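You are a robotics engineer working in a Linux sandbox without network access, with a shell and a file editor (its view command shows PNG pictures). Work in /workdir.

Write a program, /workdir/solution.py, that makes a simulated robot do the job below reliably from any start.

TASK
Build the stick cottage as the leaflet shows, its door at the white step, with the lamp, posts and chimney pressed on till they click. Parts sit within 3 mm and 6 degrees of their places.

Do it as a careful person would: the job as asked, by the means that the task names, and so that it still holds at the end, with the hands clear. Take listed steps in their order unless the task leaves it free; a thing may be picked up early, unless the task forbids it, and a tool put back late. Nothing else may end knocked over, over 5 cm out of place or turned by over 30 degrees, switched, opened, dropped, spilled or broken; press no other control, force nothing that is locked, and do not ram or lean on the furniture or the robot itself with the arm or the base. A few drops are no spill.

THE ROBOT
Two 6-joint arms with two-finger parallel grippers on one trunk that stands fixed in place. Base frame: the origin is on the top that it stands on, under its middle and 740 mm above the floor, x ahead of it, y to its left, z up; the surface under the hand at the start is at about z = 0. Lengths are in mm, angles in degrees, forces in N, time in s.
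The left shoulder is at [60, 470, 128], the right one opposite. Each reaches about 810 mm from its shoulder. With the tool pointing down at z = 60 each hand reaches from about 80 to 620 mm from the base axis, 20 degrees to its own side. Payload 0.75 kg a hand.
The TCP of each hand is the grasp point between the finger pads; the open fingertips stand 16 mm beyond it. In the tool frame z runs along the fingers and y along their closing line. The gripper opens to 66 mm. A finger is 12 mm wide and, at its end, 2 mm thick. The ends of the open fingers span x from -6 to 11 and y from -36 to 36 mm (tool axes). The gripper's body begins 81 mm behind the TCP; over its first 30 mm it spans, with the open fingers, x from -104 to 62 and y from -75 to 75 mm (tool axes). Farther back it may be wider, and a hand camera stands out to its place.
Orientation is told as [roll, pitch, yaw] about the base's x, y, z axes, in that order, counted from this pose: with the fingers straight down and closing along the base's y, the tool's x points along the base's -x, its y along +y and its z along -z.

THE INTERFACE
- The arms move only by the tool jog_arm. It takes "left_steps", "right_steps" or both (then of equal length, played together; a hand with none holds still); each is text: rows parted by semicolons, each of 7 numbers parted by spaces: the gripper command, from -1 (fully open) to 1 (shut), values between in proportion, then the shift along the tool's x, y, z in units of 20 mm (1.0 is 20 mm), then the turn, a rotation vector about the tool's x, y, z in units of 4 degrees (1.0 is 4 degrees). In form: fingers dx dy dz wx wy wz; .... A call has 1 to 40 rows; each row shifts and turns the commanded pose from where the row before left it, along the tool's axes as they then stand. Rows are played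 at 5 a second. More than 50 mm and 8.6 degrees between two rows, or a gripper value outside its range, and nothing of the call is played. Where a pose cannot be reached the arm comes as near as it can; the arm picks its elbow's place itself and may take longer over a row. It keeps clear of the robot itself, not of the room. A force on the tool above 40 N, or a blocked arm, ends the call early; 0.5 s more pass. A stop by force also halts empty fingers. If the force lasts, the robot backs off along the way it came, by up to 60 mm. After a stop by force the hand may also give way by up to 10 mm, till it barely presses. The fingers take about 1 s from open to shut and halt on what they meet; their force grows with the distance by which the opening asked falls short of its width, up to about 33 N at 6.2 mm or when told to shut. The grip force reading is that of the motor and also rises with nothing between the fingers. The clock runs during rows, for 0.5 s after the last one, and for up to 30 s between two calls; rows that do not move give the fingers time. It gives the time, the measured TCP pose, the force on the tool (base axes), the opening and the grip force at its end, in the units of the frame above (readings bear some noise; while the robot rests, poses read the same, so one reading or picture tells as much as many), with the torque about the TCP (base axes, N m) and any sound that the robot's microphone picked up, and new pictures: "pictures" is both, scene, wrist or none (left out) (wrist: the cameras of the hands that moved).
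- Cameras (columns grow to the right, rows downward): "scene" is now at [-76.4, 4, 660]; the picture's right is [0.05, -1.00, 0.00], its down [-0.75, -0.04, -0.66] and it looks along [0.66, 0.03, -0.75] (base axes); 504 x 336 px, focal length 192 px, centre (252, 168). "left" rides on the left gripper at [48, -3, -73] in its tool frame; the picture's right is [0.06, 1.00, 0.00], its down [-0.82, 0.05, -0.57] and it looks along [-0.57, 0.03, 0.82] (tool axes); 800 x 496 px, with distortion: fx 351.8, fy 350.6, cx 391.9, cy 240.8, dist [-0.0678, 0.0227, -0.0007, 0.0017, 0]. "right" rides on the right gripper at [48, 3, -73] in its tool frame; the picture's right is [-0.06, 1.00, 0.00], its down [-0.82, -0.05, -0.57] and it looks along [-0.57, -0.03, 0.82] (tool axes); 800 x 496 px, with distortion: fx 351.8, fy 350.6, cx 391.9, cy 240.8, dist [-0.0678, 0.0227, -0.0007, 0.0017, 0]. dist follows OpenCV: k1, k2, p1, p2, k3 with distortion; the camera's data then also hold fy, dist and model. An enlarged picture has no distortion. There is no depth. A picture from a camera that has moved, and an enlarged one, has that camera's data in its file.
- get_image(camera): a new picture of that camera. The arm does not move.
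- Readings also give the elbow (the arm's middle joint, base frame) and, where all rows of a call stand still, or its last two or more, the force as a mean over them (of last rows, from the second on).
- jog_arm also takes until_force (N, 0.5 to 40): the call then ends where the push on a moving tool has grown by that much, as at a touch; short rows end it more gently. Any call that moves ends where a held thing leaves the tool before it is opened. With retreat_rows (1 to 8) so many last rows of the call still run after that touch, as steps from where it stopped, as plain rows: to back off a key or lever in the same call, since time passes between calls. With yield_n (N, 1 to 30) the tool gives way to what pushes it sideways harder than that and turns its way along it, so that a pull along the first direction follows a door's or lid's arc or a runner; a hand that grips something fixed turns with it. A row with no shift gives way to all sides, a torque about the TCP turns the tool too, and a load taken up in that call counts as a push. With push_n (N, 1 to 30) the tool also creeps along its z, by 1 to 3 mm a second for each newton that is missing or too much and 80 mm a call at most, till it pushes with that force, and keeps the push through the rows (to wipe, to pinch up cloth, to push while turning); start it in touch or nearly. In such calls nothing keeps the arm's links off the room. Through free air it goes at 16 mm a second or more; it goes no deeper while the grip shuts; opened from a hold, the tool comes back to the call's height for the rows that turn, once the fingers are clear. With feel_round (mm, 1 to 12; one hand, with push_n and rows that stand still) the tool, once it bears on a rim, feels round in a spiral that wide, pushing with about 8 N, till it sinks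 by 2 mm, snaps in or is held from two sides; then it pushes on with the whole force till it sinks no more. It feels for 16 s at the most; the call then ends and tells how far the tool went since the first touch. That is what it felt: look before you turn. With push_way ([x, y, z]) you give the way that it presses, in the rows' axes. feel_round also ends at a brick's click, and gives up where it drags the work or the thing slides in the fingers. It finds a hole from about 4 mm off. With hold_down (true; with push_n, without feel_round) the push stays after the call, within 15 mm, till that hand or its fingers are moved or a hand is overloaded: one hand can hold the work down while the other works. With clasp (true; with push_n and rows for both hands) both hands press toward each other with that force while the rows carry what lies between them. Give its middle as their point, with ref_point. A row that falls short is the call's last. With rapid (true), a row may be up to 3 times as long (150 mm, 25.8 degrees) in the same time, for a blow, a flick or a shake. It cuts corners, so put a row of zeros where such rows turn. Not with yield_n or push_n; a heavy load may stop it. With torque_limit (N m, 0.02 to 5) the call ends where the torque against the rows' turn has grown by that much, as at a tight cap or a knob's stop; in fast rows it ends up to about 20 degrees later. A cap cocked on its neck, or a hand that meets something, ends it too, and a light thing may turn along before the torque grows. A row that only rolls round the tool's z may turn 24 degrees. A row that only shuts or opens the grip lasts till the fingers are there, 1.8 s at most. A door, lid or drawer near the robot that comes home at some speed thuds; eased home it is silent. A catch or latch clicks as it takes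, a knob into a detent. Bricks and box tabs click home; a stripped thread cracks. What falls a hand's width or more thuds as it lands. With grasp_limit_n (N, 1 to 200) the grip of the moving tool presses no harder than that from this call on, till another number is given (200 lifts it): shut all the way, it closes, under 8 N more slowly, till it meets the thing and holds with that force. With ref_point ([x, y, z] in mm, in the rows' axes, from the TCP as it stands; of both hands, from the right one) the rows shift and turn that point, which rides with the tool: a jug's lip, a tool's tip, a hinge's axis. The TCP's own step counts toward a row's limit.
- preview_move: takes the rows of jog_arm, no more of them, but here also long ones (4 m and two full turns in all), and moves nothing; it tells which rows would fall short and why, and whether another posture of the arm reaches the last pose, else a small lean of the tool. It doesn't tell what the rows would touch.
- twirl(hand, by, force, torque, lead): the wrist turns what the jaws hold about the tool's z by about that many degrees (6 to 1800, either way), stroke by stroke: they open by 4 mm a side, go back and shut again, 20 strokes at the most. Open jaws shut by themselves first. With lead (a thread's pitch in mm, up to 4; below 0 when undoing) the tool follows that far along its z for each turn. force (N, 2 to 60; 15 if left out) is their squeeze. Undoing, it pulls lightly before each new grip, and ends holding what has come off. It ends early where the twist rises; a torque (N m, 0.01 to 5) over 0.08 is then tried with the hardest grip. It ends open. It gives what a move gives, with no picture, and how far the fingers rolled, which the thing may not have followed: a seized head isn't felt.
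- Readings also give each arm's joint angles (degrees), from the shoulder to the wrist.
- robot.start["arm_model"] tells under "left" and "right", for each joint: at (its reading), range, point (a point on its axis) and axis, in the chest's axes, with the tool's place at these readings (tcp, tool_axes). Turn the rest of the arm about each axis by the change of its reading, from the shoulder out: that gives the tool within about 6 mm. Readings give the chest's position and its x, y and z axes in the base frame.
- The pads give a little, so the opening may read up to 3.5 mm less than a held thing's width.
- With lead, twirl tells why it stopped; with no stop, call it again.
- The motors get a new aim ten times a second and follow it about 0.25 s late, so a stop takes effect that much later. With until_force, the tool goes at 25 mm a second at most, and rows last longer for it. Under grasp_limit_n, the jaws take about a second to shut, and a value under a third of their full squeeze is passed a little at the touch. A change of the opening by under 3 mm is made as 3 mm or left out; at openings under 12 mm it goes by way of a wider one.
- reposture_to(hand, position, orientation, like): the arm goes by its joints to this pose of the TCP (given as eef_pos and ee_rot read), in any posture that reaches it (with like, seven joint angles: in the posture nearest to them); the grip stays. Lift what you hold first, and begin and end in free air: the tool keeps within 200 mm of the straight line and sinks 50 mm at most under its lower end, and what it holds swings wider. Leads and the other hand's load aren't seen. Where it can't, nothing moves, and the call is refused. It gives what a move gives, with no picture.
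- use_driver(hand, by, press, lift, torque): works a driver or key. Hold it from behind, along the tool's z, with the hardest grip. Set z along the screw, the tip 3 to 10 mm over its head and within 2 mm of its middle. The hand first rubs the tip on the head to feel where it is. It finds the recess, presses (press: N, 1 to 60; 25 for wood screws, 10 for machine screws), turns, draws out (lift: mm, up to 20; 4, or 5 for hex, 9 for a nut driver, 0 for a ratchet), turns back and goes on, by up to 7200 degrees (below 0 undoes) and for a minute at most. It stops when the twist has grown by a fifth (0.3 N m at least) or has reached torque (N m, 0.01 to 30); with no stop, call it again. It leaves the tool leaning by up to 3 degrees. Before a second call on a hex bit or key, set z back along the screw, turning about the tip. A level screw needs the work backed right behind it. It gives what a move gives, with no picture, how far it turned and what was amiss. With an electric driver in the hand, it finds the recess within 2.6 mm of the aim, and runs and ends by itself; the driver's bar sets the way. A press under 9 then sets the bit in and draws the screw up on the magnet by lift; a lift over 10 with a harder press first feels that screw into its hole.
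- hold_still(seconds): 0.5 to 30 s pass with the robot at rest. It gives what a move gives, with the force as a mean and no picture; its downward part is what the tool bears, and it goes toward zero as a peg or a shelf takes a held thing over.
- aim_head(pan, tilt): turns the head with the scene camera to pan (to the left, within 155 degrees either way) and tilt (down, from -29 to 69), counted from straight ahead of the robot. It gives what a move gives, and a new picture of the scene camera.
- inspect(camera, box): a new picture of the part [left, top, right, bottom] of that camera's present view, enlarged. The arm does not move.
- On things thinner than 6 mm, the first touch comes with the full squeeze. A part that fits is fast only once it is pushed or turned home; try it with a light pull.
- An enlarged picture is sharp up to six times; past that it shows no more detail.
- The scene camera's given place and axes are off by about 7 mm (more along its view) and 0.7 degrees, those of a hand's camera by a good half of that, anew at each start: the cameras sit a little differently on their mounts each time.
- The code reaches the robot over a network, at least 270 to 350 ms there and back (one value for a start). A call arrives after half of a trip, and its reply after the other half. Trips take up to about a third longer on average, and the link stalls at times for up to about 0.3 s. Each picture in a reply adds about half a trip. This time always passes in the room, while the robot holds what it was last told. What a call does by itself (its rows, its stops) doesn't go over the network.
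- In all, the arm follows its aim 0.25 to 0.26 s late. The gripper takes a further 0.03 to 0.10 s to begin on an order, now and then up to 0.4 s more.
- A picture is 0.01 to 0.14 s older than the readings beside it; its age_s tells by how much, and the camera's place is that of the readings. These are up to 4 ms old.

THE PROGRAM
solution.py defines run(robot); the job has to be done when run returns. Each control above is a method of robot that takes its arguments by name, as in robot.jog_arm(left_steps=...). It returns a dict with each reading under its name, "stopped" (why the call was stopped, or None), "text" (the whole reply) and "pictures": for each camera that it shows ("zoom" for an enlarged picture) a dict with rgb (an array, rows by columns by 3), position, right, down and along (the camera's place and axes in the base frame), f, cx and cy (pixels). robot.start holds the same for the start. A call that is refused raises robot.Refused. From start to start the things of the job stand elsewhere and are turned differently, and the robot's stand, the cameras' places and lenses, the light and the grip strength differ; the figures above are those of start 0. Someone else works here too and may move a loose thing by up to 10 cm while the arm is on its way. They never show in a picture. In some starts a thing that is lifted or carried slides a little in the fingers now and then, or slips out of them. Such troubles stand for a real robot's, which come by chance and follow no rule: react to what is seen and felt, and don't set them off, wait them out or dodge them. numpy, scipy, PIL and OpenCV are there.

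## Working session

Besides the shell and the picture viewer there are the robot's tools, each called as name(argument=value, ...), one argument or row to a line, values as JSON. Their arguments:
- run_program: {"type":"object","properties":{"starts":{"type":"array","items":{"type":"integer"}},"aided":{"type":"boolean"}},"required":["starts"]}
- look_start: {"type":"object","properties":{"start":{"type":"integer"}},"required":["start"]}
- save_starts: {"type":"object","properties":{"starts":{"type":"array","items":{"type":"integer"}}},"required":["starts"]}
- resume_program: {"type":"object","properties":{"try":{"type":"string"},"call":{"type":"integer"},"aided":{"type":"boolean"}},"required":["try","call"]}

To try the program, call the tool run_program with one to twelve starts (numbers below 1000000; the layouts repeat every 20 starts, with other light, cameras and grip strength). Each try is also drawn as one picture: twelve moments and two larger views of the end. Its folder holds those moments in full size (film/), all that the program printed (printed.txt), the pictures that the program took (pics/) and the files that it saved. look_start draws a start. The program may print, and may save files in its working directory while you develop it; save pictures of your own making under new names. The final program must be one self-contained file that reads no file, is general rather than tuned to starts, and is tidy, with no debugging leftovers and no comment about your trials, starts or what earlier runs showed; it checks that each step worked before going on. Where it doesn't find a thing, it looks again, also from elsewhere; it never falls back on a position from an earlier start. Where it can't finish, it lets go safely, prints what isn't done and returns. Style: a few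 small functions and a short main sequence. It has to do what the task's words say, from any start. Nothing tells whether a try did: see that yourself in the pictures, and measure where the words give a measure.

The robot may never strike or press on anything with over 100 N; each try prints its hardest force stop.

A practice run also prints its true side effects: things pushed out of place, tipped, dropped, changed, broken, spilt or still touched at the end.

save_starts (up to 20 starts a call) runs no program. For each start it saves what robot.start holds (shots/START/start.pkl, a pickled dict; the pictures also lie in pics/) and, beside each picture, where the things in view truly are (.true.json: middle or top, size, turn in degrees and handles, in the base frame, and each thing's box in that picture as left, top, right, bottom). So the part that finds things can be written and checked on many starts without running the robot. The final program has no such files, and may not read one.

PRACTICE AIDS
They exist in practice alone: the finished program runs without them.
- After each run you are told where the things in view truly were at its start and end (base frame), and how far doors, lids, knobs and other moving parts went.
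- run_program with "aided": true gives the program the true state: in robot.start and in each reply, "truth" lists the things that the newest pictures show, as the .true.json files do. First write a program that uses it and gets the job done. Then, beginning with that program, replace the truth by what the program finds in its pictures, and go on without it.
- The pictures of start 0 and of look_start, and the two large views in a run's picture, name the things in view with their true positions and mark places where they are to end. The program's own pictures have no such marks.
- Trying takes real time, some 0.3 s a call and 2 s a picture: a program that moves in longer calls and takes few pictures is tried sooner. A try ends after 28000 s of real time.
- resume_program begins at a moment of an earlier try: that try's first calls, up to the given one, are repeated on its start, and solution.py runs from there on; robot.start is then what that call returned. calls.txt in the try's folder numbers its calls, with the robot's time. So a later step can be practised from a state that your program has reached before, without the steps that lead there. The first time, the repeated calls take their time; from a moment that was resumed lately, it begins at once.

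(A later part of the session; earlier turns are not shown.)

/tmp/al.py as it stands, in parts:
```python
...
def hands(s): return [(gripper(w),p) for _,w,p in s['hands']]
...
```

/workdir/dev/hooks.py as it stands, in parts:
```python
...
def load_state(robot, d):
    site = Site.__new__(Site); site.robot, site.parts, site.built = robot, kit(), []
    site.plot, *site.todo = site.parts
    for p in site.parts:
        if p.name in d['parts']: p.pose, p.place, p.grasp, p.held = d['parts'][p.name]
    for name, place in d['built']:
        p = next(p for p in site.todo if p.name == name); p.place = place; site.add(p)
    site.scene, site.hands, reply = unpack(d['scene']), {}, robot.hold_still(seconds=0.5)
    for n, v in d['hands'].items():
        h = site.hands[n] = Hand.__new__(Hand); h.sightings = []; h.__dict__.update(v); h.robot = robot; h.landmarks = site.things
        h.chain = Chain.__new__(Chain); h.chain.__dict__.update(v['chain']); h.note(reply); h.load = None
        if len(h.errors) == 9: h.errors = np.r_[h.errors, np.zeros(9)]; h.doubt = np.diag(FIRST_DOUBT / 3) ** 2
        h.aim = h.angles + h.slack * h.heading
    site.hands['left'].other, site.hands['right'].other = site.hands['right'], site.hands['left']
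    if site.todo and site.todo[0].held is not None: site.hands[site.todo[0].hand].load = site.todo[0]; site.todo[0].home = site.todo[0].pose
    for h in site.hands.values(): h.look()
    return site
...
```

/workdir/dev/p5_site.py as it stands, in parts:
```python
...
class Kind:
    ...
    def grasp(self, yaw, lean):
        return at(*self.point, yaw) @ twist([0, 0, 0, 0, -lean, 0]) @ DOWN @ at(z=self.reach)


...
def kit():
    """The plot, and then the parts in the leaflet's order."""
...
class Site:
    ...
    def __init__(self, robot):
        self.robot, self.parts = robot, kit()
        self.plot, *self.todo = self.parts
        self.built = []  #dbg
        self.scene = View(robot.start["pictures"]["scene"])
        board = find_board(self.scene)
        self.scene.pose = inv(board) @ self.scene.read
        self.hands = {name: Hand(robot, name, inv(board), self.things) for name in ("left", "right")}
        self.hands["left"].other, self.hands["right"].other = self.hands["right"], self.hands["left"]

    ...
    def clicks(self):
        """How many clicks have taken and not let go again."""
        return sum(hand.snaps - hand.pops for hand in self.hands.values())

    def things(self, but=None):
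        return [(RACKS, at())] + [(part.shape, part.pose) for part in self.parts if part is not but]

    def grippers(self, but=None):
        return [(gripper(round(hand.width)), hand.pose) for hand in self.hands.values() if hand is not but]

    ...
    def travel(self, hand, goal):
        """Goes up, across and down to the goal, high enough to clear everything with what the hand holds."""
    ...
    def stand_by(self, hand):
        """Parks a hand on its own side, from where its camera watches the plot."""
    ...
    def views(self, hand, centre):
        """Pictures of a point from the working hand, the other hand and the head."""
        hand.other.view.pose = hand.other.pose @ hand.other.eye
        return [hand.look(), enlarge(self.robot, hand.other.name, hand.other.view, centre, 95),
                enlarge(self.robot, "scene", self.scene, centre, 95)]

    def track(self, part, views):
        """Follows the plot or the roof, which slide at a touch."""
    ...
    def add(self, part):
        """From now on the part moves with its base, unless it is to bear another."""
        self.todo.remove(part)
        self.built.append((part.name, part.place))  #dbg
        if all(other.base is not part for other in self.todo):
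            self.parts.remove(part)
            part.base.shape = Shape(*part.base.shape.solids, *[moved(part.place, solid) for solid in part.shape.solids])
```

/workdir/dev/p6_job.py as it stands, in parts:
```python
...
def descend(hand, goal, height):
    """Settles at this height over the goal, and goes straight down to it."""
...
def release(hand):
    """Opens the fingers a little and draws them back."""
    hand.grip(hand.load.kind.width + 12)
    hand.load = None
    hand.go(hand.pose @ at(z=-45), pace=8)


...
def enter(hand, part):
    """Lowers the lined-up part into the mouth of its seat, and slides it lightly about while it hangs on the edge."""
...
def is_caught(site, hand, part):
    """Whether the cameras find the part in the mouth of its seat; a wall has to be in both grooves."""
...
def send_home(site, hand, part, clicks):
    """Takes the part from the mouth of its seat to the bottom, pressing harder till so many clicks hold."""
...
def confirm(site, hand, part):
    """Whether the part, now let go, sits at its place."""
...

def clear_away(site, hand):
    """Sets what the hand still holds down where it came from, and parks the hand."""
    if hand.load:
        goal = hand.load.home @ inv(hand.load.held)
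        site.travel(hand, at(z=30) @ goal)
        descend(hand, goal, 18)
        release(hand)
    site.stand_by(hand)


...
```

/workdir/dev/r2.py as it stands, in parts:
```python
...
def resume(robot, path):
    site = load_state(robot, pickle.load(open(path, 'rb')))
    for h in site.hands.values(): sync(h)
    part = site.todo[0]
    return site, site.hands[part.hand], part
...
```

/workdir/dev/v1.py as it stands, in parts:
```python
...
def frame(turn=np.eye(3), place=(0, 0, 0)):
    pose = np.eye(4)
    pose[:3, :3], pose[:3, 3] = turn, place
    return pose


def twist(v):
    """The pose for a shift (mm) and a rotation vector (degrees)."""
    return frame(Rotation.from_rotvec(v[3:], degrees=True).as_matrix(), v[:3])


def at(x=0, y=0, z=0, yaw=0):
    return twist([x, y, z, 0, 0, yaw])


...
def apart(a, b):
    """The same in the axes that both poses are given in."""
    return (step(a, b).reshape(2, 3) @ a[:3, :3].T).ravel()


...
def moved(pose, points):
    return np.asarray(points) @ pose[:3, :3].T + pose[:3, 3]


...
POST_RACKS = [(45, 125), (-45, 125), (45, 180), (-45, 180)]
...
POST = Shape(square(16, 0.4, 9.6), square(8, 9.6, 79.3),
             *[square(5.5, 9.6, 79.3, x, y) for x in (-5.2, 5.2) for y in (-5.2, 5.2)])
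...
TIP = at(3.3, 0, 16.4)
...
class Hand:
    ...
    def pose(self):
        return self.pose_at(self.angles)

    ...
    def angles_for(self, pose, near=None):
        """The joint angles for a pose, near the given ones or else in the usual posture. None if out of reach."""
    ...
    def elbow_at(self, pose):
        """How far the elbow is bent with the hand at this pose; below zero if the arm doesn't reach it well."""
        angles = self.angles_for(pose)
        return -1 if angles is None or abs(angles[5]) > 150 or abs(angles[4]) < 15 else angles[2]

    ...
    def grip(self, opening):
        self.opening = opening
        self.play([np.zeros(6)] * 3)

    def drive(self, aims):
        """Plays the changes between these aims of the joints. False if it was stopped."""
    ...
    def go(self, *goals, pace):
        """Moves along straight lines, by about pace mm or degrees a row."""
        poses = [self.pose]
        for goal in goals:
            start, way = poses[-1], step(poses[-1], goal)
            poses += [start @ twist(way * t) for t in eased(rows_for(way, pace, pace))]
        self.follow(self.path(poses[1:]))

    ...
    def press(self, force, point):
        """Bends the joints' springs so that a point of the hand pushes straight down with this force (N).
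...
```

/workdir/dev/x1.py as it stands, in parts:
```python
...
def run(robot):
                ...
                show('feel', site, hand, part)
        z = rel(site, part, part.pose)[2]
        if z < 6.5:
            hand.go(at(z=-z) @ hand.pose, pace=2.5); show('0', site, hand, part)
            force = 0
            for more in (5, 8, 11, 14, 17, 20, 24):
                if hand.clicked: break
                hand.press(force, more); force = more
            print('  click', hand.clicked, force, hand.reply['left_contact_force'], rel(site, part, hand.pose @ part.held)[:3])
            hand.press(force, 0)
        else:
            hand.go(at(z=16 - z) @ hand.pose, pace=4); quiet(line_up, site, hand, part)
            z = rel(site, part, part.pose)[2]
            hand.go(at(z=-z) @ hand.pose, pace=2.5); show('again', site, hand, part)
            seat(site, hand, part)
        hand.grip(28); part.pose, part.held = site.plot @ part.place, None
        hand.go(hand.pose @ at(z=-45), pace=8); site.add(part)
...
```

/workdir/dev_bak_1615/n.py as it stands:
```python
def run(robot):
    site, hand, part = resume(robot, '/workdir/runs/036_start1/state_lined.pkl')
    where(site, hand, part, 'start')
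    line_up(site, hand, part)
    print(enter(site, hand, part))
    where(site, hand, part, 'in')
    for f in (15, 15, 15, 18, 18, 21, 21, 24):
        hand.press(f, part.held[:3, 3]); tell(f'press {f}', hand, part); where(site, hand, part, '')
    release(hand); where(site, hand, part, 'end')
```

```bash
cd /workdir; cat py; cat > dev/lp.py <<'E'
import sys,pickle
exec(open('/workdir/dev/v1.py').read())
for d in sys.argv[1:]:
    M=pickle.load(open(f'/workdir/runs/{d}/moves.pkl','rb'))
    cmd=None; print(d)
    for name,steps,ang,read,stopped,load,names,heading in M['moves']:
        if name!='right': continue
        tcp=read@inv(TIP)
        if cmd is None: cmd=tcp
        else:
            for s in steps: cmd=cmd@twist(s)
        if load=='lamp':
            tot=np.eye(4)
            for s in steps: tot=tot@twist(s)
            print(f'{names[1]:8s}{names[2]:9s}',len(steps),'cmd-read',apart(tcp,cmd),'z',round(read[2,3],1),'net',(tcp[:3,:3]@tot[:3,3]),ang,stopped)
E
./py dev/lp.py 048_start3013 050_start4009 | cut -c1-220; grep -n -A14 'lamp lean' runs/048_start3013/printed.txt | head -5; sed -n 1,60p runs/048_start3013/printed.txt | grep -E 'in |press|AGAIN|!!|down'
```

```text
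#!/bin/bash
PYTHONPATH=$PYTHONPATH:/workdir/dev:/workdir exec python3 "$@"
048_start3013
follow  go        6 cmd-read [-0.93  6.1   7.71  1.42  0.19  0.35] z 46.7 net [ 1.76  5.54 34.52] [ 66.67  15.41 104.44 -15.33  45.8   49.15] None
follow  swing     14 cmd-read [ 0.48 -0.3   4.56  0.66  0.41 -0.41] z 60.1 net [ 89.1  146.05   8.65] [64.02 50.41 41.14 -9.82 72.01 37.51] None
follow  come_in   16 cmd-read [-6.28  2.5  -7.79 -0.45  1.03  0.33] z 41.5 net [ -7.75   0.3  -30.92] [63.89 51.21 42.94 -9.51 70.38 37.64] None
follow  come_in   16 cmd-read [-5.6   2.85 -3.55  0.    0.6   0.24] z 44.2 net [0.41 1.15 6.94] [63.87 52.07 40.66 -9.16 72.34 37.12] None
follow  come_in   16 cmd-read [-5.33  5.4  -1.25  0.7   0.52  0.34] z 45.1 net [0.85 0.49 3.21] [63.81 52.29 39.99 -9.34 73.45 36.95] None
follow  come_in   16 cmd-read [-6.42  2.92 -8.04 -0.35  0.94  0.08] z 54.5 net [0.27 2.65 2.68] [63.7  51.43 40.14 -8.73 71.97 36.8 ] None
follow  come_in   16 cmd-read [-6.63  3.09 -7.89 -0.34  0.94  0.42] z 48.4 net [-0.44 -3.   -5.97] [63.62 50.5  43.09 -8.93 70.03 37.47] None
follow  come_in   16 cmd-read [-5.86  2.88 -4.91 -0.31  1.07  0.23] z 45.6 net [-1.23 -1.3   0.15] [63.78 49.87 44.84 -9.14 68.9  37.66] None
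follow  go        5 cmd-read [-2.46  0.76 -7.12 -0.25  0.7  -0.12] z 41.7 net [ 3.39 -1.81 -6.06] [63.78 50.28 44.76 -9.08 68.77 37.61] None
press   send_home 9 cmd-read [-2.63  1.02  3.67  0.23  0.49  0.25] z 46.4 net [ 0.79  2.76 15.55] [63.78 50.57 43.4  -9.   69.3  37.58] None
press   send_home 9 cmd-read [-2.52  1.25  4.29  0.54  0.32  0.21] z 50.5 net [1.18 2.62 4.73] [63.76 51.22 41.41 -8.84 70.43 37.41] None
follow  go        5 cmd-read [-1.73  4.85 16.98  1.86 -0.03  0.34] z 61.2 net [ 0.49  2.26 23.36] [63.75 50.54 40.67 -8.94 71.85 37.03] None
follow  come_in   16 cmd-read [-7.38  1.61 -7.19 -0.43  1.09  0.41] z 45.2 net [ -7.97  -7.21 -39.77] [63.89 51.46 41.74 -9.17 71.22 37.48] None
follow  come_in   16 cmd-read [-7.18  2.83 -3.77  0.06  0.78  0.4 ] z 43.8 net [-0.13 -0.28  2.02] [63.83 51.64 41.58 -9.06 71.77 37.31] None
follow  come_in   16 cmd-read [-6.2   3.99 -5.3   0.06  0.78  0.43] z 48.4 net [0.05 0.85 3.07] [63.9  51.3  41.33 -9.05 72.35 37.29] None
follow  come_in   16 cmd-read [-6.36  2.66 -6.66 -0.17  1.    0.41] z 49.5 net [ 0.76  1.07 -0.25] [63.95 51.88 40.09 -9.14 72.72 37.25] None
follow  come_in   16 cmd-read [-6.04  3.23 -2.06 -0.03  0.74  0.4 ] z 44.1 net [ 0.02 -0.83 -0.8 ] [63.86 51.74 41.32 -8.97 71.86 37.29] None
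follow  come_in   16 cmd-read [-6.49  2.84 -6.51 -0.29  0.83  0.46] z 51.4 net [0.21 0.2  2.86] [63.81 51.61 40.22 -8.89 72.81 37.13] None
follow  come_in   16 cmd-read [-5.06  3.14 -5.82 -0.38  1.    0.34] z 48.1 net [-0.12 -0.18 -2.62] [63.97 51.01 42.03 -9.09 71.46 37.41] None
follow  come_in   16 cmd-read [-6.22  3.11 -4.93 -0.3   1.05  0.38] z 47.1 net [ 0.95  0.06 -0.1 ] [63.81 51.48 41.33 -9.12 71.73 37.24] None
follow  go        6 cmd-read [-2.92  0.35 -8.31 -0.37  0.72 -0.03] z 42.5 net [ 3.42 -1.94 -7.93] [63.82 51.91 41.35 -9.05 71.34 37.2 ] None
press   send_home 9 cmd-read [-1.95  3.86  8.59  1.08  0.13  0.18] z 42.3 net [ 0.9   3.49 16.72] [63.79 52.35 40.5  -8.95 72.08 36.9 ] None
press   send_home 9 cmd-read [-1.46  3.94  8.58  1.08  0.13 -0.03] z 42.1 net [ 0.09 -0.02 -0.21] [63.78 52.63 39.94 -8.81 72.65 36.43] None
press   send_home 9 cmd-read [-2.07  3.33  7.67  0.95  0.17  0.14] z 42.8 net [-0.41 -0.12 -0.2 ] [63.76 53.08 38.89 -8.68 73.42 36.1 ] None
release put       3 cmd-read [-2.67  3.63  7.47  1.07  0.35  0.1 ] z 43.0 net [0. 0. 0.] [63.76 53.11 38.82 -8.88 73.49 36.06] None
050_start4009
follow  go        6 cmd-read [-0.51  5.53  8.36  1.27  0.22  0.45] z 48.5 net [ 1.41  4.85 33.87] [ 73.31  14.19 105.22 -14.05  49.16  50.75] None
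follow  swing     15 cmd-read [-0.26  0.77  7.78  0.98  0.24 -0.13] z 61.0 net [ 95.25 142.8    7.78] [ 68.97  49.3   42.41 -10.65  76.16  40.42] None
follow  come_in   16 cmd-read [-6.99  2.72 -4.71 -0.15  0.89  0.57] z 46.3 net [ -7.72   1.18 -27.25] [ 69.07  49.36  45.1  -10.83  73.49  41.16] None
follow  come_in   16 cmd-read [-8.02  3.02 -2.8   0.15  0.95  0.62] z 50.1 net [0.29 0.72 5.71] [ 69.01  49.89  43.36 -10.92  74.94  40.91] None
follow  come_in   16 cmd-read [-6.43  4.85 -3.09  0.44  0.65  0.74] z 51.4 net [-0.83 -0.25  1.  ] [ 69.11  49.34  44.09 -10.77  75.18  41.09] None
follow  come_in   16 cmd-read [-6.2   2.46 -6.04 -0.14  0.74  0.73] z 54.7 net [1.04 0.89 0.38] [ 69.    48.81  44.6  -10.34  73.77  41.15] None
follow  come_in   16 cmd-read [-6.71  2.92 -4.35 -0.14  0.74  0.65] z 51.7 net [ 0.28 -2.24 -1.3 ] [ 68.81  48.12  46.47 -10.34  72.55  41.08] None
follow  go        6 cmd-read [-3.05  0.83 -6.62 -0.05  0.38  0.37] z 45.6 net [ 3.33 -1.43 -8.34] [ 68.85  48.66  46.57 -10.31  72.12  41.13] None
press   send_home 9 cmd-read [-3.39  3.61  5.08  1.3   0.09  0.68] z 48.8 net [ 0.39  3.26 14.89] [ 68.83  49.18  44.95 -10.34  73.55  40.93] None
press   send_home 9 cmd-read [-2.59  3.24 11.57  1.48 -0.03  0.3 ] z 45.5 net [0.8  0.43 3.18] [ 68.85  50.04  43.87 -10.29  74.26  40.51] None
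press   send_home 9 cmd-read [-2.22  5.16  8.55  1.4  -0.08  0.67] z 45.2 net [-0.04  0.6  -3.33] [ 68.84  50.2   43.57 -10.25  74.9   40.46] None
release put       3 cmd-read [-2.42  4.86  6.85  1.35  0.01  0.27] z 46.9 net [0. 0. 0.] [ 68.83  50.11  43.43 -10.22  74.98  40.02] None
6:===== lamp lean 20 t 19.5
7-  seen [ 0.53  0.19  0.03  0.02 -0.13 -0.51] 0.98 0.0
8-  seen [ 0.15  0.01  0.22  0.12 -0.28 -0.01] 0.91 0.0
9-  at grasp [ 0.17  0.54 -1.24  0.19  0.31  0.2 ]
10-  held [ 0.93  0.33  0.34  0.09 -0.27  0.34] w 38.2
  in [-0.22  0.98  2.3   0.38  0.59  0.06]
  in by sight [0.35 0.63 2.32 0.46 0.31 0.01]
  down [0.35 0.63 2.32 0.46 0.31 0.01]
  press 5 [ 1.62  3.54  7.03  0.99  0.14 -0.07]
  press 15 [ 2.73  6.01 11.12  1.2   0.13 -0.15]
  AGAIN
  in [ 0.71  0.56  3.47 -0.14  0.47 -0.09]
  in by sight [ 0.46  0.36  3.27 -0.26  0.49 -0.05]
  down [ 0.46  0.36  3.27 -0.26  0.49 -0.05]
  press 5 [ 0.51  0.21  3.06 -0.58  0.67  0.07]
  press 15 [ 0.05 -0.04  2.85 -0.9   0.84  0.39]
      !! 142.2 None ['heard: snap'] w 38.2
  press 18 [ 0.21  0.37  3.54 -1.09  0.97  0.53]
```

```bash
cd /workdir; ls runs/049_start4001 | grep front_left; grep -A60 'front left post lean' runs/049_start4001/printed.txt | head -50
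```

```text
k018_front_left_post.jpg
k019_front_left_post.jpg
k020_front_left_post.jpg
k021_front_left_post.jpg
k022_front_left_post.jpg
k023_front_left_post.jpg
k024_front_left_post.jpg
k025_front_left_post.jpg
k026_front_left_post.jpg
k027_front_left_post_final.jpg
===== front left post lean 0 t 304.4
  seen [-0.07  0.16  0.01  0.06 -0.03  0.46] 0.76 0.0
  seen [-0.02 -0.09 -0.16 -0.1  -0.08 -0.29] 0.78 0.0
  at grasp [-0.16 -0.42  0.31 -0.15  0.06 -0.78]
  held [ 0.78  0.46  0.62  0.38 -0.45 -1.03] w 15.2
     plot plot [-1.6   3.15  0.93] 1 0.65
     held change [-1.6  -0.29  0.29 -0.3   1.06  0.73] 0.69 5
   by sight   [  1.14   1.93 -12.89   0.58  -0.83  -0.5 ]
   by reading [ 1.24  1.05 -0.6   0.11 -0.24 -0.44]
   by reading [-2.3  -0.28 -0.08  0.32 -0.01 -0.35]
   by reading [ 0.99 -1.28 -0.15  0.1  -0.03 -0.46]
   by reading [-0.67 -0.42 -0.21  0.09  0.17 -0.46]
     plot plot [-1.58  3.15  0.95] 1 0.68
     held change [ 0.34 -0.07 -7.27 -0.38 -0.91  2.75] 0.69 5
   by sight   [-1.09 -0.41  7.01  0.43  1.1  -3.2 ]
   by reading [-0.49  0.   -0.26  0.41  1.15 -0.03]
     plot plot [-1.65  3.19  0.98] 1 0.7
     held change [ 0.98 -0.44  6.24  0.05 -0.13 -3.32] 0.69 5
   by sight   [-1.57  0.48 -6.5   0.33  1.31  3.33]
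   by reading [-0.15  0.12  0.22  0.22  1.33  0.06]
     plot plot [-1.74  3.16  0.94] 1 0.64
     held change [-1.61  0.15 -0.84  0.11  1.54  0.77] 0.7 5
   by sight   [ 1.51 -0.01  1.1   0.15 -0.21 -0.75]
   by reading [ 0.58  1.2   0.6   0.19 -0.61 -0.72]
   by reading [-0.47 -0.67  0.28  0.07 -0.31 -0.73]
     plot plot [-1.66  3.13  0.93] 1 0.65
     held change [ 0.54 -0.06 -6.59 -0.38 -1.33  2.51] 0.68 5
   by sight   [-0.86 -0.67  6.88  0.4   1.03 -3.26]
   by reading [-0.8  -0.61 -0.49  0.61  0.8   0.01]
     plot plot [-1.58  3.15  0.96] 1 0.68
     held change [ 0.04 -0.11  7.03  0.27  0.8  -2.88] 0.67 5
   by sight   [-0.67 -0.63 -7.52  0.32 -0.01  2.93]
   by reading [-0.03  0.49  0.89  0.29  0.05  0.75]
     plot plot [-1.61  3.14  0.93] 1 0.69
     held change [ 1.15  0.06  0.5   0.07 -1.03 -0.43] 0.7 5
   by sight   [-1.24  0.41  0.37  0.23  1.06  1.15]
   by reading [-0.39 -0.19 -0.24  0.19  1.45  1.04]
     plot plot [-1.57  3.18  0.96] 1 0.66
     held change [ 0.22 -0.22  0.08 -0.17 -0.15 -0.01] 0.69 5
   by sight   [-0.6   0.1  -0.4   0.35  1.61  1.08]
  in [-0.38 -1.06  8.05 -0.28 -1.33 -1.43]
  STIRRED [-0.47  0.18  3.89  0.1  -0.1  -0.04]
     plot plot [-1.96  3.67  0.86] 1 0.64
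     held change [-0.89  0.12 -0.12  0.08  0.76  0.45] 0.7 1
  in by sight [-1.09 -0.21  3.79  0.15  0.68  0.51]
  down [-1.09 -0.21  3.79  0.15  0.68  0.51]
  press 5 [-1.4   0.05  1.74  0.14  0.87  0.63]
      !! 428.6 None ['heard: snap'] w 15.1
  press 15 [-1.37 -0.06  0.75  0.04  0.86  0.54]
     plot plot [-2.02  3.7   0.94] 1 0.69
```

```bash
cd /workdir; python3 -c "
import cv2,numpy as np
I=[cv2.imread(f'runs/049_start4001/k0{i}_front_left_post.jpg') for i in (19,20)]
print(I[0].shape)
cv2.imwrite('chk/amb.png',cv2.resize(np.vstack(I),None,fx=.8,fy=.8,interpolation=cv2.INTER_AREA))"
```

```text
(496, 2339, 3)
```

View /workdir/chk/amb.png

```text
The path /workdir/chk/amb.png does not exist. Please provide a valid path.
```

```bash
cd /workdir; ls -la chk | head; mkdir -p /tmp/v; python3 -c "
import cv2,numpy as np
I=[cv2.imread(f'runs/049_start4001/k0{i}_front_left_post.jpg') for i in (19,20)]
cv2.imwrite('/tmp/v/amb.png',cv2.resize(np.vstack(I),None,fx=.8,fy=.8,interpolation=cv2.INTER_AREA))"
```

```text
-rwxr-xr-x 1 agent agent 278 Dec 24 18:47 chk
```

View /tmp/v/amb.png

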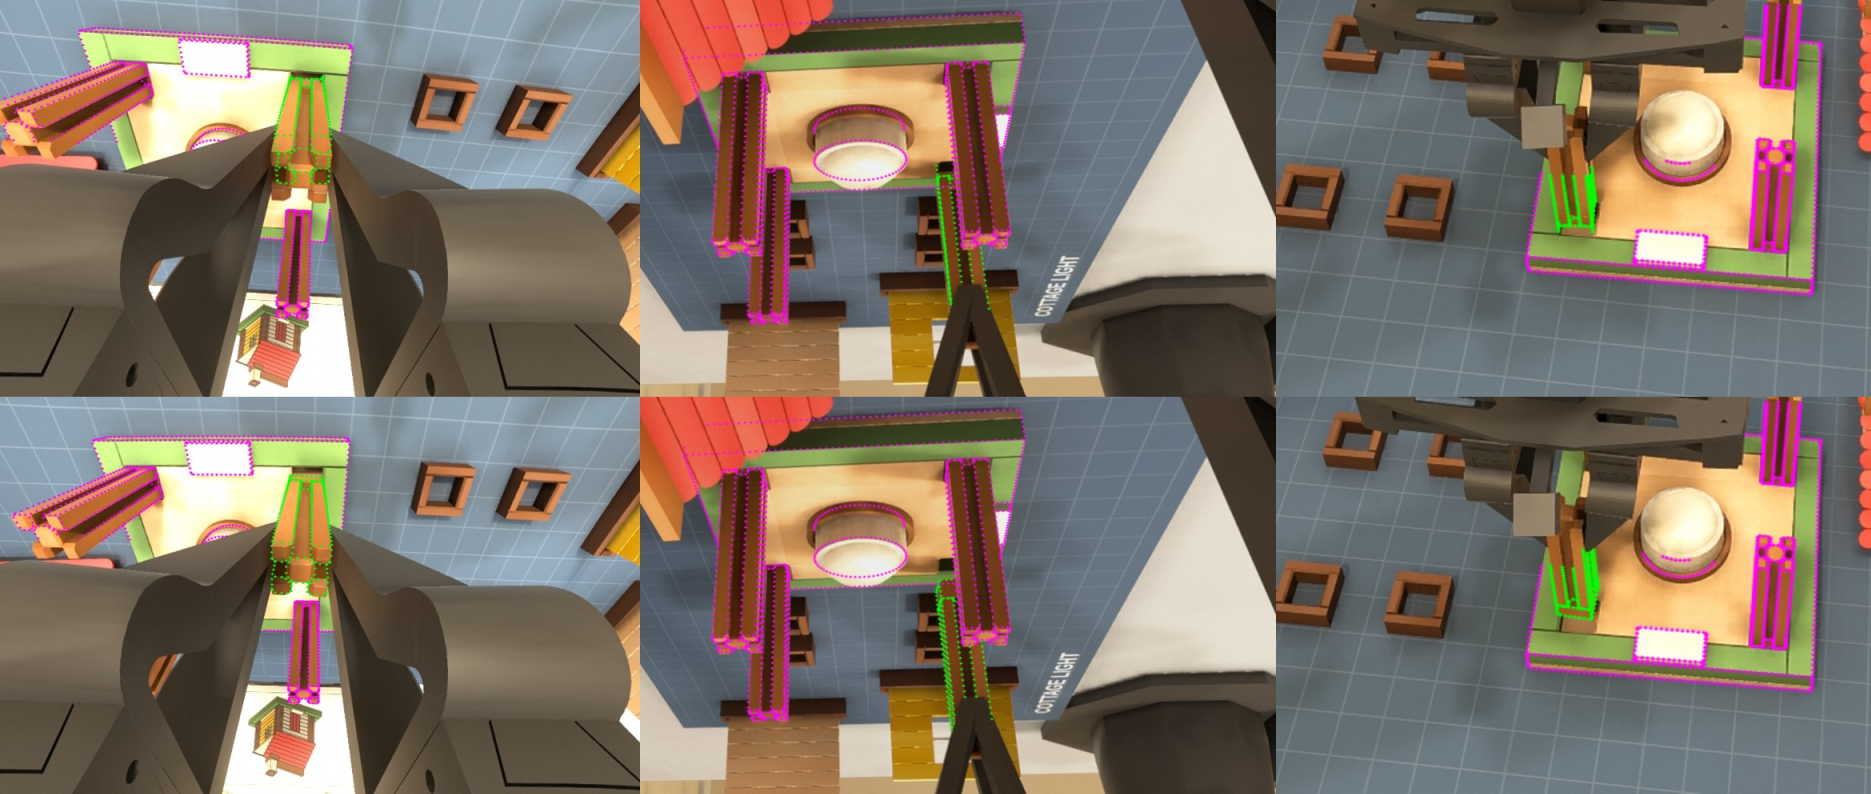

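```bash
cd /workdir; cp -r dev dev_bak_2010; cat chk; echo ---; cat dev/r2.py; echo ---; cat dev/n.py; echo ---; ls runs/050_start4006 | grep -v '^k0' ; grep -n STATE runs/050_start4006/printed.txt; sed -n '300,306p' runs/050_start4006/calls.txt | cut -c1-150
```

```text
#!/usr/bin/env python3
# judge a run by the truth at its end
import sys,re,glob,math,json,os
for d in sys.argv[1:]:
    for r in sorted(glob.glob(f'/workdir/runs/{d}*')):
        print(r.split('/')[-1], [f for f in os.listdir(r) if not f.startswith(('k','d0','state','sets'))])
---


_play = Hand.play
def play(self, steps):
    for s in steps: self.cmd = self.cmd @ twist(s)
    _play(self, steps)
Hand.play = play
def slack(h): return h.slack
def sync(h): h.cmd = h.chain.forward(h.angles + slack(h) * h.heading - SAG)[0] @ inv(TIP)
def lag(h): return h.chain.solve(h.cmd @ TIP, h.angles) + SAG - h.angles
def bend(h): return np.degrees(np.degrees(h.chain.forward(h.angles)[1][:3]) / 1000 / STIFFNESS)
def tell(tag, h, part):
    print('   ', tag, 'off', off_by(h, part), 'lag', lag(h), 'F', h.reply[h.name + '_contact_force'], 'T', h.reply[h.name + '_torque'])
def resume(robot, path):
    site = load_state(robot, pickle.load(open(path, 'rb')))
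    for h in site.hands.values(): sync(h)
    part = site.todo[0]
    return site, site.hands[part.hand], part
def bear(h, force, lead=0):
    want = np.array(force) @ bend(h)
    want = want + lead * slack(h) * np.sign(np.array([0, 0, -1]) @ bend(h)) * [0, 1, 1, 0, 0, 0]
    h.drive(h.angles + np.linspace(lag(h), want, 3))
def bend(h, point=None):
    pose, slope = h.chain.forward(h.angles + h.errors[:6])
    lever = np.zeros(3) if point is None else pose[:3, :3] @ point
    J = slope[:3] + np.cross(slope[3:].T, lever).T
    return h.base[:3, :3] @ np.degrees(np.degrees(J) / 1000 / STIFFNESS)
def bear(h, force, point, rows=2):
    want = np.array(force) @ bend(h, point)
    change = want - getattr(h, 'load', np.zeros(6)); h.load = want
    h.lead = np.clip(getattr(h, 'lead', slack(h) * h.heading) + 4 * change, -slack(h), slack(h))
    h.drive(h.angles + np.linspace(lag(h), want + h.lead, rows + 1))
def from_sets(robot, start, run, name):
    st = pickle.load(open(f'/workdir/shots/{start}/start.pkl', 'rb')); s = [s for s in pickle.load(open(f"/workdir/runs/{run}/sets.pkl", "rb")) if s["name"] == name][-1]
    class Old: pass
    old = Old(); old.start = st
    scene = View(st['pictures']['scene']); board = find_board(scene); scene.pose = inv(board) @ scene.read
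    reply = robot.hold_still(seconds=0.5); hands = {}
    for n, _, pose in s['hands']:
        h = Hand(old, n, inv(board)); h.note(reply)
        for _ in range(3):
            slope = np.array([apart(h.pose, h.pose_at(h.angles, 0.01 * u)) for u in np.eye(18)]).T / 0.01
            gain = h.doubt @ slope.T @ inv(slope @ h.doubt @ slope.T + np.eye(6) * 0.01)
            h.errors = h.errors + gain @ apart(h.pose, pose)
        h.doubt = h.doubt - gain @ slope @ h.doubt + np.eye(18) * 0.01
        h.opening = 66 if h.width > 60 else round(h.width)
        hands[n] = {k: getattr(h, k) for k in ('errors', 'doubt', 'eye', 'base', 'heading', 'opening', 'snaps', 'pops', 'name')} | {'chain': h.chain.__dict__}
    scene.pose = s['views'][2]['pose']
    K = {p.name: p for p in kit()}
    parts = {n: (at(*p[:2, 3], {'plot': 19, 'roof': 94}.get(n, 19), six(p)[5]), K[n].place, None, None) for n, p in s['parts']}
    return load_state(robot, dict(parts=parts, built=s['built'] + [(name, K[name].place)], scene=pack(scene), hands=hands))
def where(site, hand, part, tag):
    if hand.load: part.pose = hand.pose @ part.held
    views = site.views(hand, moved(part.goal, [0, 0, -30]))
    site.track(site.plot, views); site.track(part.base, views)
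    print(tag, 'roof on plot', step(site.plot.pose, part.base.pose)[[0, 1, 5]], 'plot', six(site.plot.pose)[[0, 1, 5]], 'clicks', site.clicks)
---
def save_state(*a): pass
def keep(*a): pass
def run(robot):
    site, hand, part = resume(robot, '/workdir/runs/041_start2012/state_lined.pkl')
    hand.go(at(z=25) @ hand.pose, pace=4)
    def show(tag, ref):
        print(tag, apart(ref, hand.read), np.array(hand.reply['right_joint angles'])[JOINTS], hand.angles, hand.reply['right_contact_force'], hand.reply['time'])
    down = inv(hand.read[:3, :3]) @ [0, 0, -1]
    side = inv(hand.read[:3, :3]) @ [1, 0, 0]
    def S(v): return np.r_[v, 0, 0, 0]
    Z = np.zeros(6)
    for label, seq in (('big', [S(-10 * down), Z, Z, S(10 * down), Z, Z]),
                       ('fine', [S(-10 * down), Z, Z] + [S(down * d) for d in -np.diff(10 * np.linspace(1, 0, 11) ** 1.6)] + [Z, Z]),
                       ('side', [S(-10 * down + 6 * side), Z, Z] + [S(-1.5 * side + down)] * 4 + [S(down)] * 6 + [Z, Z])):
        hand.play(seq); ref = hand.read
        for i in range(8):
            hand.play(seq); show(label, ref)
    ref = hand.read
    for i in range(6):
        hand.play([Z] * 3); show('still', ref)
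    for i in range(3):
        hand.note(robot.hold_still(seconds=1)); show('hold', ref)
    for i in range(24):
        hand.play([S(0.3 * down)]); show('tiny', ref)
---
calls.txt
film
film.png
moves.pkl
pics
printed.txt
sets.pkl
solution.py
state_in.pkl
state_lined_chimney.pkl
state_lined_door_wall.pkl
217:  STATE lined door wall 565.2
266:  STATE lined chimney 699.1
272:  STATE in 704.8
300 595.9 s get_image
301 598.4 s jog_arm
302 598.7 s get_image
303 601.3 s jog_arm
304 605.7 s jog_arm
305 606.2 s get_image
306 606.8 s inspect
```

```bash
cd /workdir; python3 - <<'E'
import re
p='dev/p5_site.py'; s=open(p).read()
s=s.replace('''        self.robot, self.parts = robot, kit()
''','''        self.robot, self.parts, self.done = robot, kit(), []
''')
s=s.replace('''        return sum(hand.snaps - hand.pops for hand in self.hands.values())
''','''        return sum(hand.snaps - hand.pops for hand in self.hands.values())

    @property
    def loose(self):
        """How many of the parts built in have come out of their click."""
        return max(sum(part.kind.clicks for part in self.done) - self.clicks, 0)
''')
s=s.replace('''        self.todo.remove(part)
''','''        self.todo.remove(part)
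        self.done.append(part)
''')
open(p,'w').write(s)
p='dev/hooks.py'; s=open(p).read()
s=s.replace("site.robot, site.parts, site.built = robot, kit(), []","site.robot, site.parts, site.built, site.done = robot, kit(), [], []")
open(p,'w').write(s)
p='dev/p6_job.py'; s=open(p).read()
s=s.replace('''def clear_away(site, hand):''','''def refasten(site, post):
    """Presses with shut fingers on the top of a post, just outside its middle so as to miss the walls."""
    hand = site.hands[post.hand]
    site.stand_by(hand.other)
    hand.grip(0)
    tip = frame((post.place @ post.grasp)[:3, :3], post.place[:3, 3] * [1.05, 1.05, 1] + [0, 0, 81])
    site.travel(hand, at(z=20) @ site.plot.pose @ tip)
    site.track(site.plot, site.views(hand, moved(site.plot.pose, tip[:3, 3])))
    descend(hand, site.plot.pose @ tip, 8)
    print('  on top', post.name, apart(site.plot.pose @ tip, hand.pose))  #dbg
    for force in (8, 15, 19):
        if site.loose:
            hand.press(force, np.zeros(3))
            print('  press', force, apart(site.plot.pose @ tip, hand.pose))  #dbg
    hand.go(at(z=25) @ hand.pose, pace=6)


def clear_away(site, hand):''')
open(p,'w').write(s)
E
cat > dev/n.py <<'E'
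def save_state(*a): pass
def keep(*a): pass
def run(robot):
    site, hand, part = resume(robot, '/workdir/runs/050_start4006/state_lined_door_wall.pkl')
    posts = [p for p in site.done if p.shape is POST]
    for p in posts:
        p.pose = at(*POST_RACKS[posts.index(p)], 19); keepplace = p.place
        lean = dict(zip(range(4), (30, 15, 5, 0)))[posts.index(p)]
        cands = [(site.hands['left'].elbow_at(at(z=26) @ site.plot.pose @ p.place @ p.kind.grasp(y, lean)), y) for y in range(0, 360, 90)]
        print(p.name, cands)
        p.grasp = p.kind.grasp(max(cands)[1], lean)
    part.pose = hand.pose @ part.held
    enter(hand, part); is_caught(site, hand, part); send_home(site, hand, part, 0); part.pose = part.goal; release(hand); confirm(site, hand, part); site.add(part)
    print('loose', site.loose, site.clicks)
    left = site.hands['left']
    for post in posts:
        site.stand_by(hand); left.grip(0)
        tip = frame((post.place @ post.grasp)[:3, :3], post.place[:3, 3] * [1.05, 1.05, 1] + [0, 0, 81])
        site.travel(left, at(z=20) @ site.plot.pose @ tip)
        site.track(site.plot, site.views(left, moved(site.plot.pose, tip[:3, 3])))
        descend(left, site.plot.pose @ tip, 8)
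        out = np.sign(post.place[:2, 3])
        for d in (0, 4, 8, 12, 16):
            if not site.loose:
                left.drive([left.aim, left.angles_for(site.plot.pose @ at(*(out * d), -14) @ tip, left.angles)])
                print('  drag', d, apart(site.plot.pose @ tip, left.pose), left.reply['left_contact_force'])
        left.drive([left.aim, left.angles]); left.heading *= 0
        left.go(at(z=25) @ left.pose, pace=6)
        print('LOOSE', site.loose)
        for other in posts:
            if site.loose: refasten(site, other); print('   after', other.name, site.loose)
    site.stand_by(left)
    site.track(site.plot, site.views(left, site.plot.pose[:3, 3]))
    print('END', site.loose)
E
./mk r2.py n.py; grep -n '565.2\|565.[0-9] s' runs/050_start4006/calls.txt
```

```text
284:284 565.2 s hold_still
```

resume_program(
  try="050_start4006",
  call=284,
)

```text
start 4006: the program ran to its end; ended at 709 s after 75 calls; force stops 0; side effects: none; picture: runs/051_start4006/film.png
truly, at the start (base frame, mm): cottage plot middle [364.0, -20.0, 29.0], turned -90.0 degrees; plain wall middle [426.0, 285.0, 54.0], turned 0.0 degrees; window wall middle [309.0, 225.0, 54.0], turned 0.0 degrees; window wall middle [426.0, -335.0, 54.0], turned 0.0 degrees; door wall middle [309.0, -335.0, 54.0], turned 0.0 degrees; cottage roof middle [409.0, -215.0, 50.0], turned -90.0 degrees; battery puck lamp middle [274.0, -170.0, 32.0], turned -90.0 degrees; grooved post middle [319.0, 105.0, 59.0], turned -90.0 degrees; grooved post middle [409.0, 105.0, 59.0], turned -90.0 degrees; grooved post middle [319.0, 160.0, 59.0], turned -90.0 degrees; grooved post middle [409.0, 160.0, 59.0], turned -90.0 degrees; chimney stack middle [274.0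, -255.0, 34.0], turned -90.0 degrees; blue craft board middle [364.0, -20.0, 16.0], turned -90.0 degrees; stick cottage leaflet middle [638.0, -30.0, 133.0], turned -93.0 degrees
truly, at the end (base frame, mm): cottage plot middle [353.0, -5.0, 29.0], turned -93.0 degrees; plain wall middle [398.0, -7.0, 68.0], turned -93.0 degrees; window wall middle [355.0, 41.0, 68.0], turned -3.0 degrees; window wall middle [351.0, -50.0, 68.0], turned -3.0 degrees; door wall middle [308.0, -2.0, 68.0], turned 87.0 degrees; cottage roof middle [409.0, -215.0, 50.0], turned -90.0 degrees; battery puck lamp middle [353.0, -5.0, 46.0], turned -92.0 degrees; grooved post middle [306.0, -47.0, 63.0], turned -93.0 degrees; grooved post middle [396.0, -52.0, 63.0], turned -93.0 degrees; grooved post middle [310.0, 43.0, 63.0], turned -93.0 degrees; grooved post middle [400.0, 38.0, 63.0], turned -93.0 degrees; chimney stack middle [274.0, -255.0, 34.0], turned -90.0 degrees; blue craft board middle [364.0, -20.0, 16.0], turned -90.0 degrees; stick cottage leaflet middle [638.0, -30.0, 133.0], turned -93.0 degrees
back right post [(np.float64(14.243046673121736), 0), (-1, 90), (-1, 180), (np.float64(47.763489110259), 270)]
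front right post [(np.float64(30.706307672663137), 0), (-1, 90), (-1, 180), (np.float64(48.20319435549967), 270)]
back left post [(np.float64(43.56844495341709), 0), (np.float64(26.185742430045078), 90), (np.float64(28.12349936317789), 180), (np.float64(44.56262984754924), 270)]
front left post [(np.float64(63.03873843610031), 0), (-1, 90), (np.float64(64.0776415923829), 180), (np.float64(62.1096394878025), 270)]
  in [ 0.14 -0.3  57.86 -0.07 -0.09  0.18]
     plot plot [-0.93  3.91  0.08] 1 0.79
     held change [ 0.2  -0.17 -0.45 -0.07 -0.1  -0.03] 0.85 1
  in by sight [ 0.21  0.02 57.37  0.   -0.18  0.23]
  ends [-40.48  -0.37  57.37  40.52  -0.04  57.37]
  down [-0.4   0.74  0.89 -0.1   0.02 -0.07]
     plot plot [-1.27  3.86  0.07] 1 0.75
  FINAL door wall [ 0.31  0.1   0.25 -0.28  0.19 -0.13] 0.97
loose 0 5
     plot plot [-1.31  4.12  0.25] 1 0.78
      !! 611.9 None ['heard: pop'] w 0.0
      !! 613.4 None ['heard: snap'] w 0.0
LOOSE 0
     plot plot [-0.9   3.71  0.09] 1 0.72
  drag 0 [ 0.95 -2.87  0.41 -1.16 -0.41 -0.11] [3.3, -6.2, 8.8]
  drag 4 [ 0.9  -2.95  0.53 -1.06 -0.51  0.02] [-5.9, 10.3, 1.9]
  drag 8 [ 0.29 -5.68  0.46 -1.06 -0.72  0.39] [-4.9, 11.6, 2.2]
      !! 634.1 None ['heard: pop'] w 0.0
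  drag 12 [-4.51 -8.96 -3.1  -0.68 -0.62  0.27] [-2.2, 7.6, 0.2]
      !! 635.6 None ['heard: snap'] w 0.0
LOOSE 0
     plot plot [-4.18  1.92 -2.02] 1 0.76
  drag 0 [ 0.5  -1.05 -0.89 -0.97 -0.63  0.02] [4.1, -5.7, 10.8]
  drag 4 [ 0.7  -1.1  -0.82 -1.17 -0.61 -0.39] [-1.1, -0.9, 7.1]
  drag 8 [ 1.05 -1.08 -0.87 -1.46 -0.48 -0.81] [3.6, -7.8, 9.9]
  drag 12 [ 1.51 -0.83 -0.81 -1.65 -0.35 -1.32] [0.4, -6.5, 8.3]
  drag 16 [ 1.87 -0.48 -0.85 -1.84 -0.23 -1.74] [2.2, -10.4, 9.9]
LOOSE 0
     plot plot [-2.88  2.34 -2.65] 1 0.79
  drag 0 [ 0.16 -1.65 -1.14 -0.95 -0.56 -0.36] [0.7, -2.8, 11.1]
  drag 4 [-0.04 -1.19 -1.16 -1.86 -1.04 -0.31] [4.3, -7.3, 9.8]
  drag 8 [-1.99  2.25 -1.06 -2.16 -1.23 -0.35] [5.9, -9.0, 9.7]
  drag 12 [-5.07  7.1  -0.97 -2.17 -1.23 -0.28] [6.6, -8.5, 9.2]
  drag 16 [-7.75 11.35 -1.17 -2.17 -1.24 -0.1 ] [5.6, -9.7, 8.0]
LOOSE 0
     plot plot [-11.16  15.27  -2.88] 2 0.8
END 0
```

```bash
cd /workdir; sed -i 's/post.place\[:3, 3\] \* \[1.05, 1.05, 1\] + \[0, 0, 81\])/post.place[:3, 3] * [1.05, 1.05, 1] + [0, 0, 83])/' dev/p6_job.py
python3 - <<'E'
p='/workdir/dev/n.py'; s=open(p).read()
s=s.replace("for post in posts:\n        site.stand_by(hand); left.grip(0)","for post in (posts[0], posts[1], posts[0], posts[1]):\n        site.stand_by(hand); left.grip(0)")
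s=s.replace("left.drive([left.aim, left.angles]); left.heading *= 0\n","left.drive([left.aim, left.angles_for(at(*(out * 6), 25) @ left.pose, left.angles)]); left.heading *= 0\n")
s=s.replace("(0, 4, 8, 12, 16)","(0, 4, 8, 10, 12)").replace("*(out * d), -14)","*(out * d), -9)")
open(p,'w').write(s)
E
./mk r2.py n.py
```

```text
(no output)
```

resume_program(
  try="050_start4006",
  call=284,
)

```text
start 4006: the program crashed; ended at 623 s after 30 calls; force stops 0; side effects: none; picture: runs/052_start4006/film.png
truly, at the start (base frame, mm): cottage plot middle [364.0, -20.0, 29.0], turned -90.0 degrees; plain wall middle [426.0, 285.0, 54.0], turned 0.0 degrees; window wall middle [309.0, 225.0, 54.0], turned 0.0 degrees; window wall middle [426.0, -335.0, 54.0], turned 0.0 degrees; door wall middle [309.0, -335.0, 54.0], turned 0.0 degrees; cottage roof middle [409.0, -215.0, 50.0], turned -90.0 degrees; battery puck lamp middle [274.0, -170.0, 32.0], turned -90.0 degrees; grooved post middle [319.0, 105.0, 59.0], turned -90.0 degrees; grooved post middle [409.0, 105.0, 59.0], turned -90.0 degrees; grooved post middle [319.0, 160.0, 59.0], turned -90.0 degrees; grooved post middle [409.0, 160.0, 59.0], turned -90.0 degrees; chimney stack middle [274.0, -255.0, 34.0], turned -90.0 degrees; blue craft board middle [364.0, -20.0, 16.0], turned -90.0 degrees; stick cottage leaflet middle [638.0, -30.0, 133.0], turned -93.0 degrees
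truly, at the end (base frame, mm): cottage plot middle [363.0, -17.0, 29.0], turned -90.0 degrees; plain wall middle [407.0, -16.0, 68.0], turned -89.0 degrees; window wall middle [362.0, 29.0, 68.0], turned 0.0 degrees; window wall middle [363.0, -62.0, 68.0], turned 0.0 degrees; door wall middle [317.0, -17.0, 68.0], turned 90.0 degrees; cottage roof middle [409.0, -215.0, 50.0], turned -90.0 degrees; battery puck lamp middle [363.0, -17.0, 46.0], turned -89.0 degrees; grooved post middle [318.0, -62.0, 63.0], turned -88.0 degrees; grooved post middle [408.0, -61.0, 63.0], turned -89.0 degrees; grooved post middle [318.0, 28.0, 63.0], turned -89.0 degrees; grooved post middle [408.0, 29.0, 63.0], turned -90.0 degrees; chimney stack middle [274.0, -255.0, 34.0], turned -90.0 degrees; blue craft board middle [364.0, -20.0, 16.0], turned -90.0 degrees; stick cottage leaflet middle [638.0, -30.0, 133.0], turned -93.0 degrees
back right post [(np.float64(14.192629606638905), 0), (-1, 90), (-1, 180), (np.float64(47.75662308985167), 270)]
front right post [(np.float64(30.70203602197773), 0), (-1, 90), (-1, 180), (np.float64(48.19806201518722), 270)]
back left post [(np.float64(43.56415949297028), 0), (np.float64(26.175496188633815), 90), (np.float64(28.10764445121693), 180), (np.float64(44.55473248563975), 270)]
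front left post [(np.float64(63.03819686128382), 0), (-1, 90), (np.float64(64.0755629692755), 180), (np.float64(62.10665022366587), 270)]
  in [ 0.13 -0.31 57.66 -0.06 -0.09  0.28]
     plot plot [-1.19  3.32  0.43] 1 0.77
     held change [ 0.09 -0.12 -0.44 -0.03 -0.04 -0.04] 0.87 1
  in by sight [ 0.43  0.71 57.23 -0.03 -0.11 -0.03]
  ends [-39.79  -0.41  57.25  41.21  -0.46  57.2 ]
  down [-0.78  0.48  0.74  0.07  0.09 -0.05]
     plot plot [-1.5   3.32  0.43] 1 0.76
  FINAL door wall [ 0.15 -0.    0.3  -0.27  0.14 -0.11] 0.95
loose 0 5
     plot plot [-1.45  3.63  0.63] 1 0.7
  drag 0 [ 0.73 -3.    1.9  -1.15 -0.36  0.01] [7.3, -9.1, 5.6]
  drag 4 [ 3.05 -4.94  2.19 -0.84 -0.51 -0.24] [-8.9, 10.1, -2.2]
  drag 8 [ 6.67 -9.3   2.69 -0.83 -0.51 -0.18] [-9.3, 11.4, -2.3]
  drag 10 [  9.15 -11.75   2.79  -0.83  -0.51  -0.14] [-9.1, 10.8, -3.0]
  drag 12 [ 10.9  -14.02   2.99  -0.93  -0.52  -0.11] [-10.1, 11.2, -2.6]
Traceback (most recent call last):
  File "solution.py", line 1292, in run
    left.go(at(z=25) @ left.pose, pace=6)
    ~~~~~~~^^^^^^^^^^^^^^^^^^^^^^^^^^^^^^
  File "solution.py", line 630, in go
    self.follow(self.path(poses[1:]))
                ~~~~~~~~~^^^^^^^^^^^
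  File "solution.py", line 621, in path
    raise Trouble(f"the {self.name} arm does not reach that far")
<run_path>.Trouble: the left arm does not reach that far
```

```bash
cd /workdir; python3 - <<'E'
p='/workdir/dev/p6_job.py'; s=open(p).read()
s=s.replace("site.travel(hand, at(z=20) @ site.plot.pose @ tip)","site.travel(hand, at(z=10) @ site.plot.pose @ tip)")
s=s.replace("descend(hand, site.plot.pose @ tip, 8)","descend(hand, site.plot.pose @ tip, 5)")
s=s.replace("    hand.go(at(z=25) @ hand.pose, pace=6)\n\n\ndef clear_away","    hand.go(at(z=12) @ hand.pose, pace=6)\n\n\ndef clear_away")
open(p,'w').write(s)
p='/workdir/dev/n.py'; s=open(p).read()
s=s.replace("(posts[0], posts[1], posts[0], posts[1])","(posts[1], posts[1], posts[3], posts[1])")
s=s.replace("left.angles_for(at(*(out * 6), 25) @ left.pose, left.angles)","left.angles_for(at(*(out * 4), 18) @ left.pose, left.angles)").replace("        left.go(at(z=25) @ left.pose, pace=6)\n","")
s=s.replace("(0, 4, 8, 10, 12)","(0, 4, 8, 10, 12, 14)").replace("*(out * d), -9)","*(out * d), -15)")
open(p,'w').write(s)
E
./mk r2.py n.py
```

```text
(no output)
```

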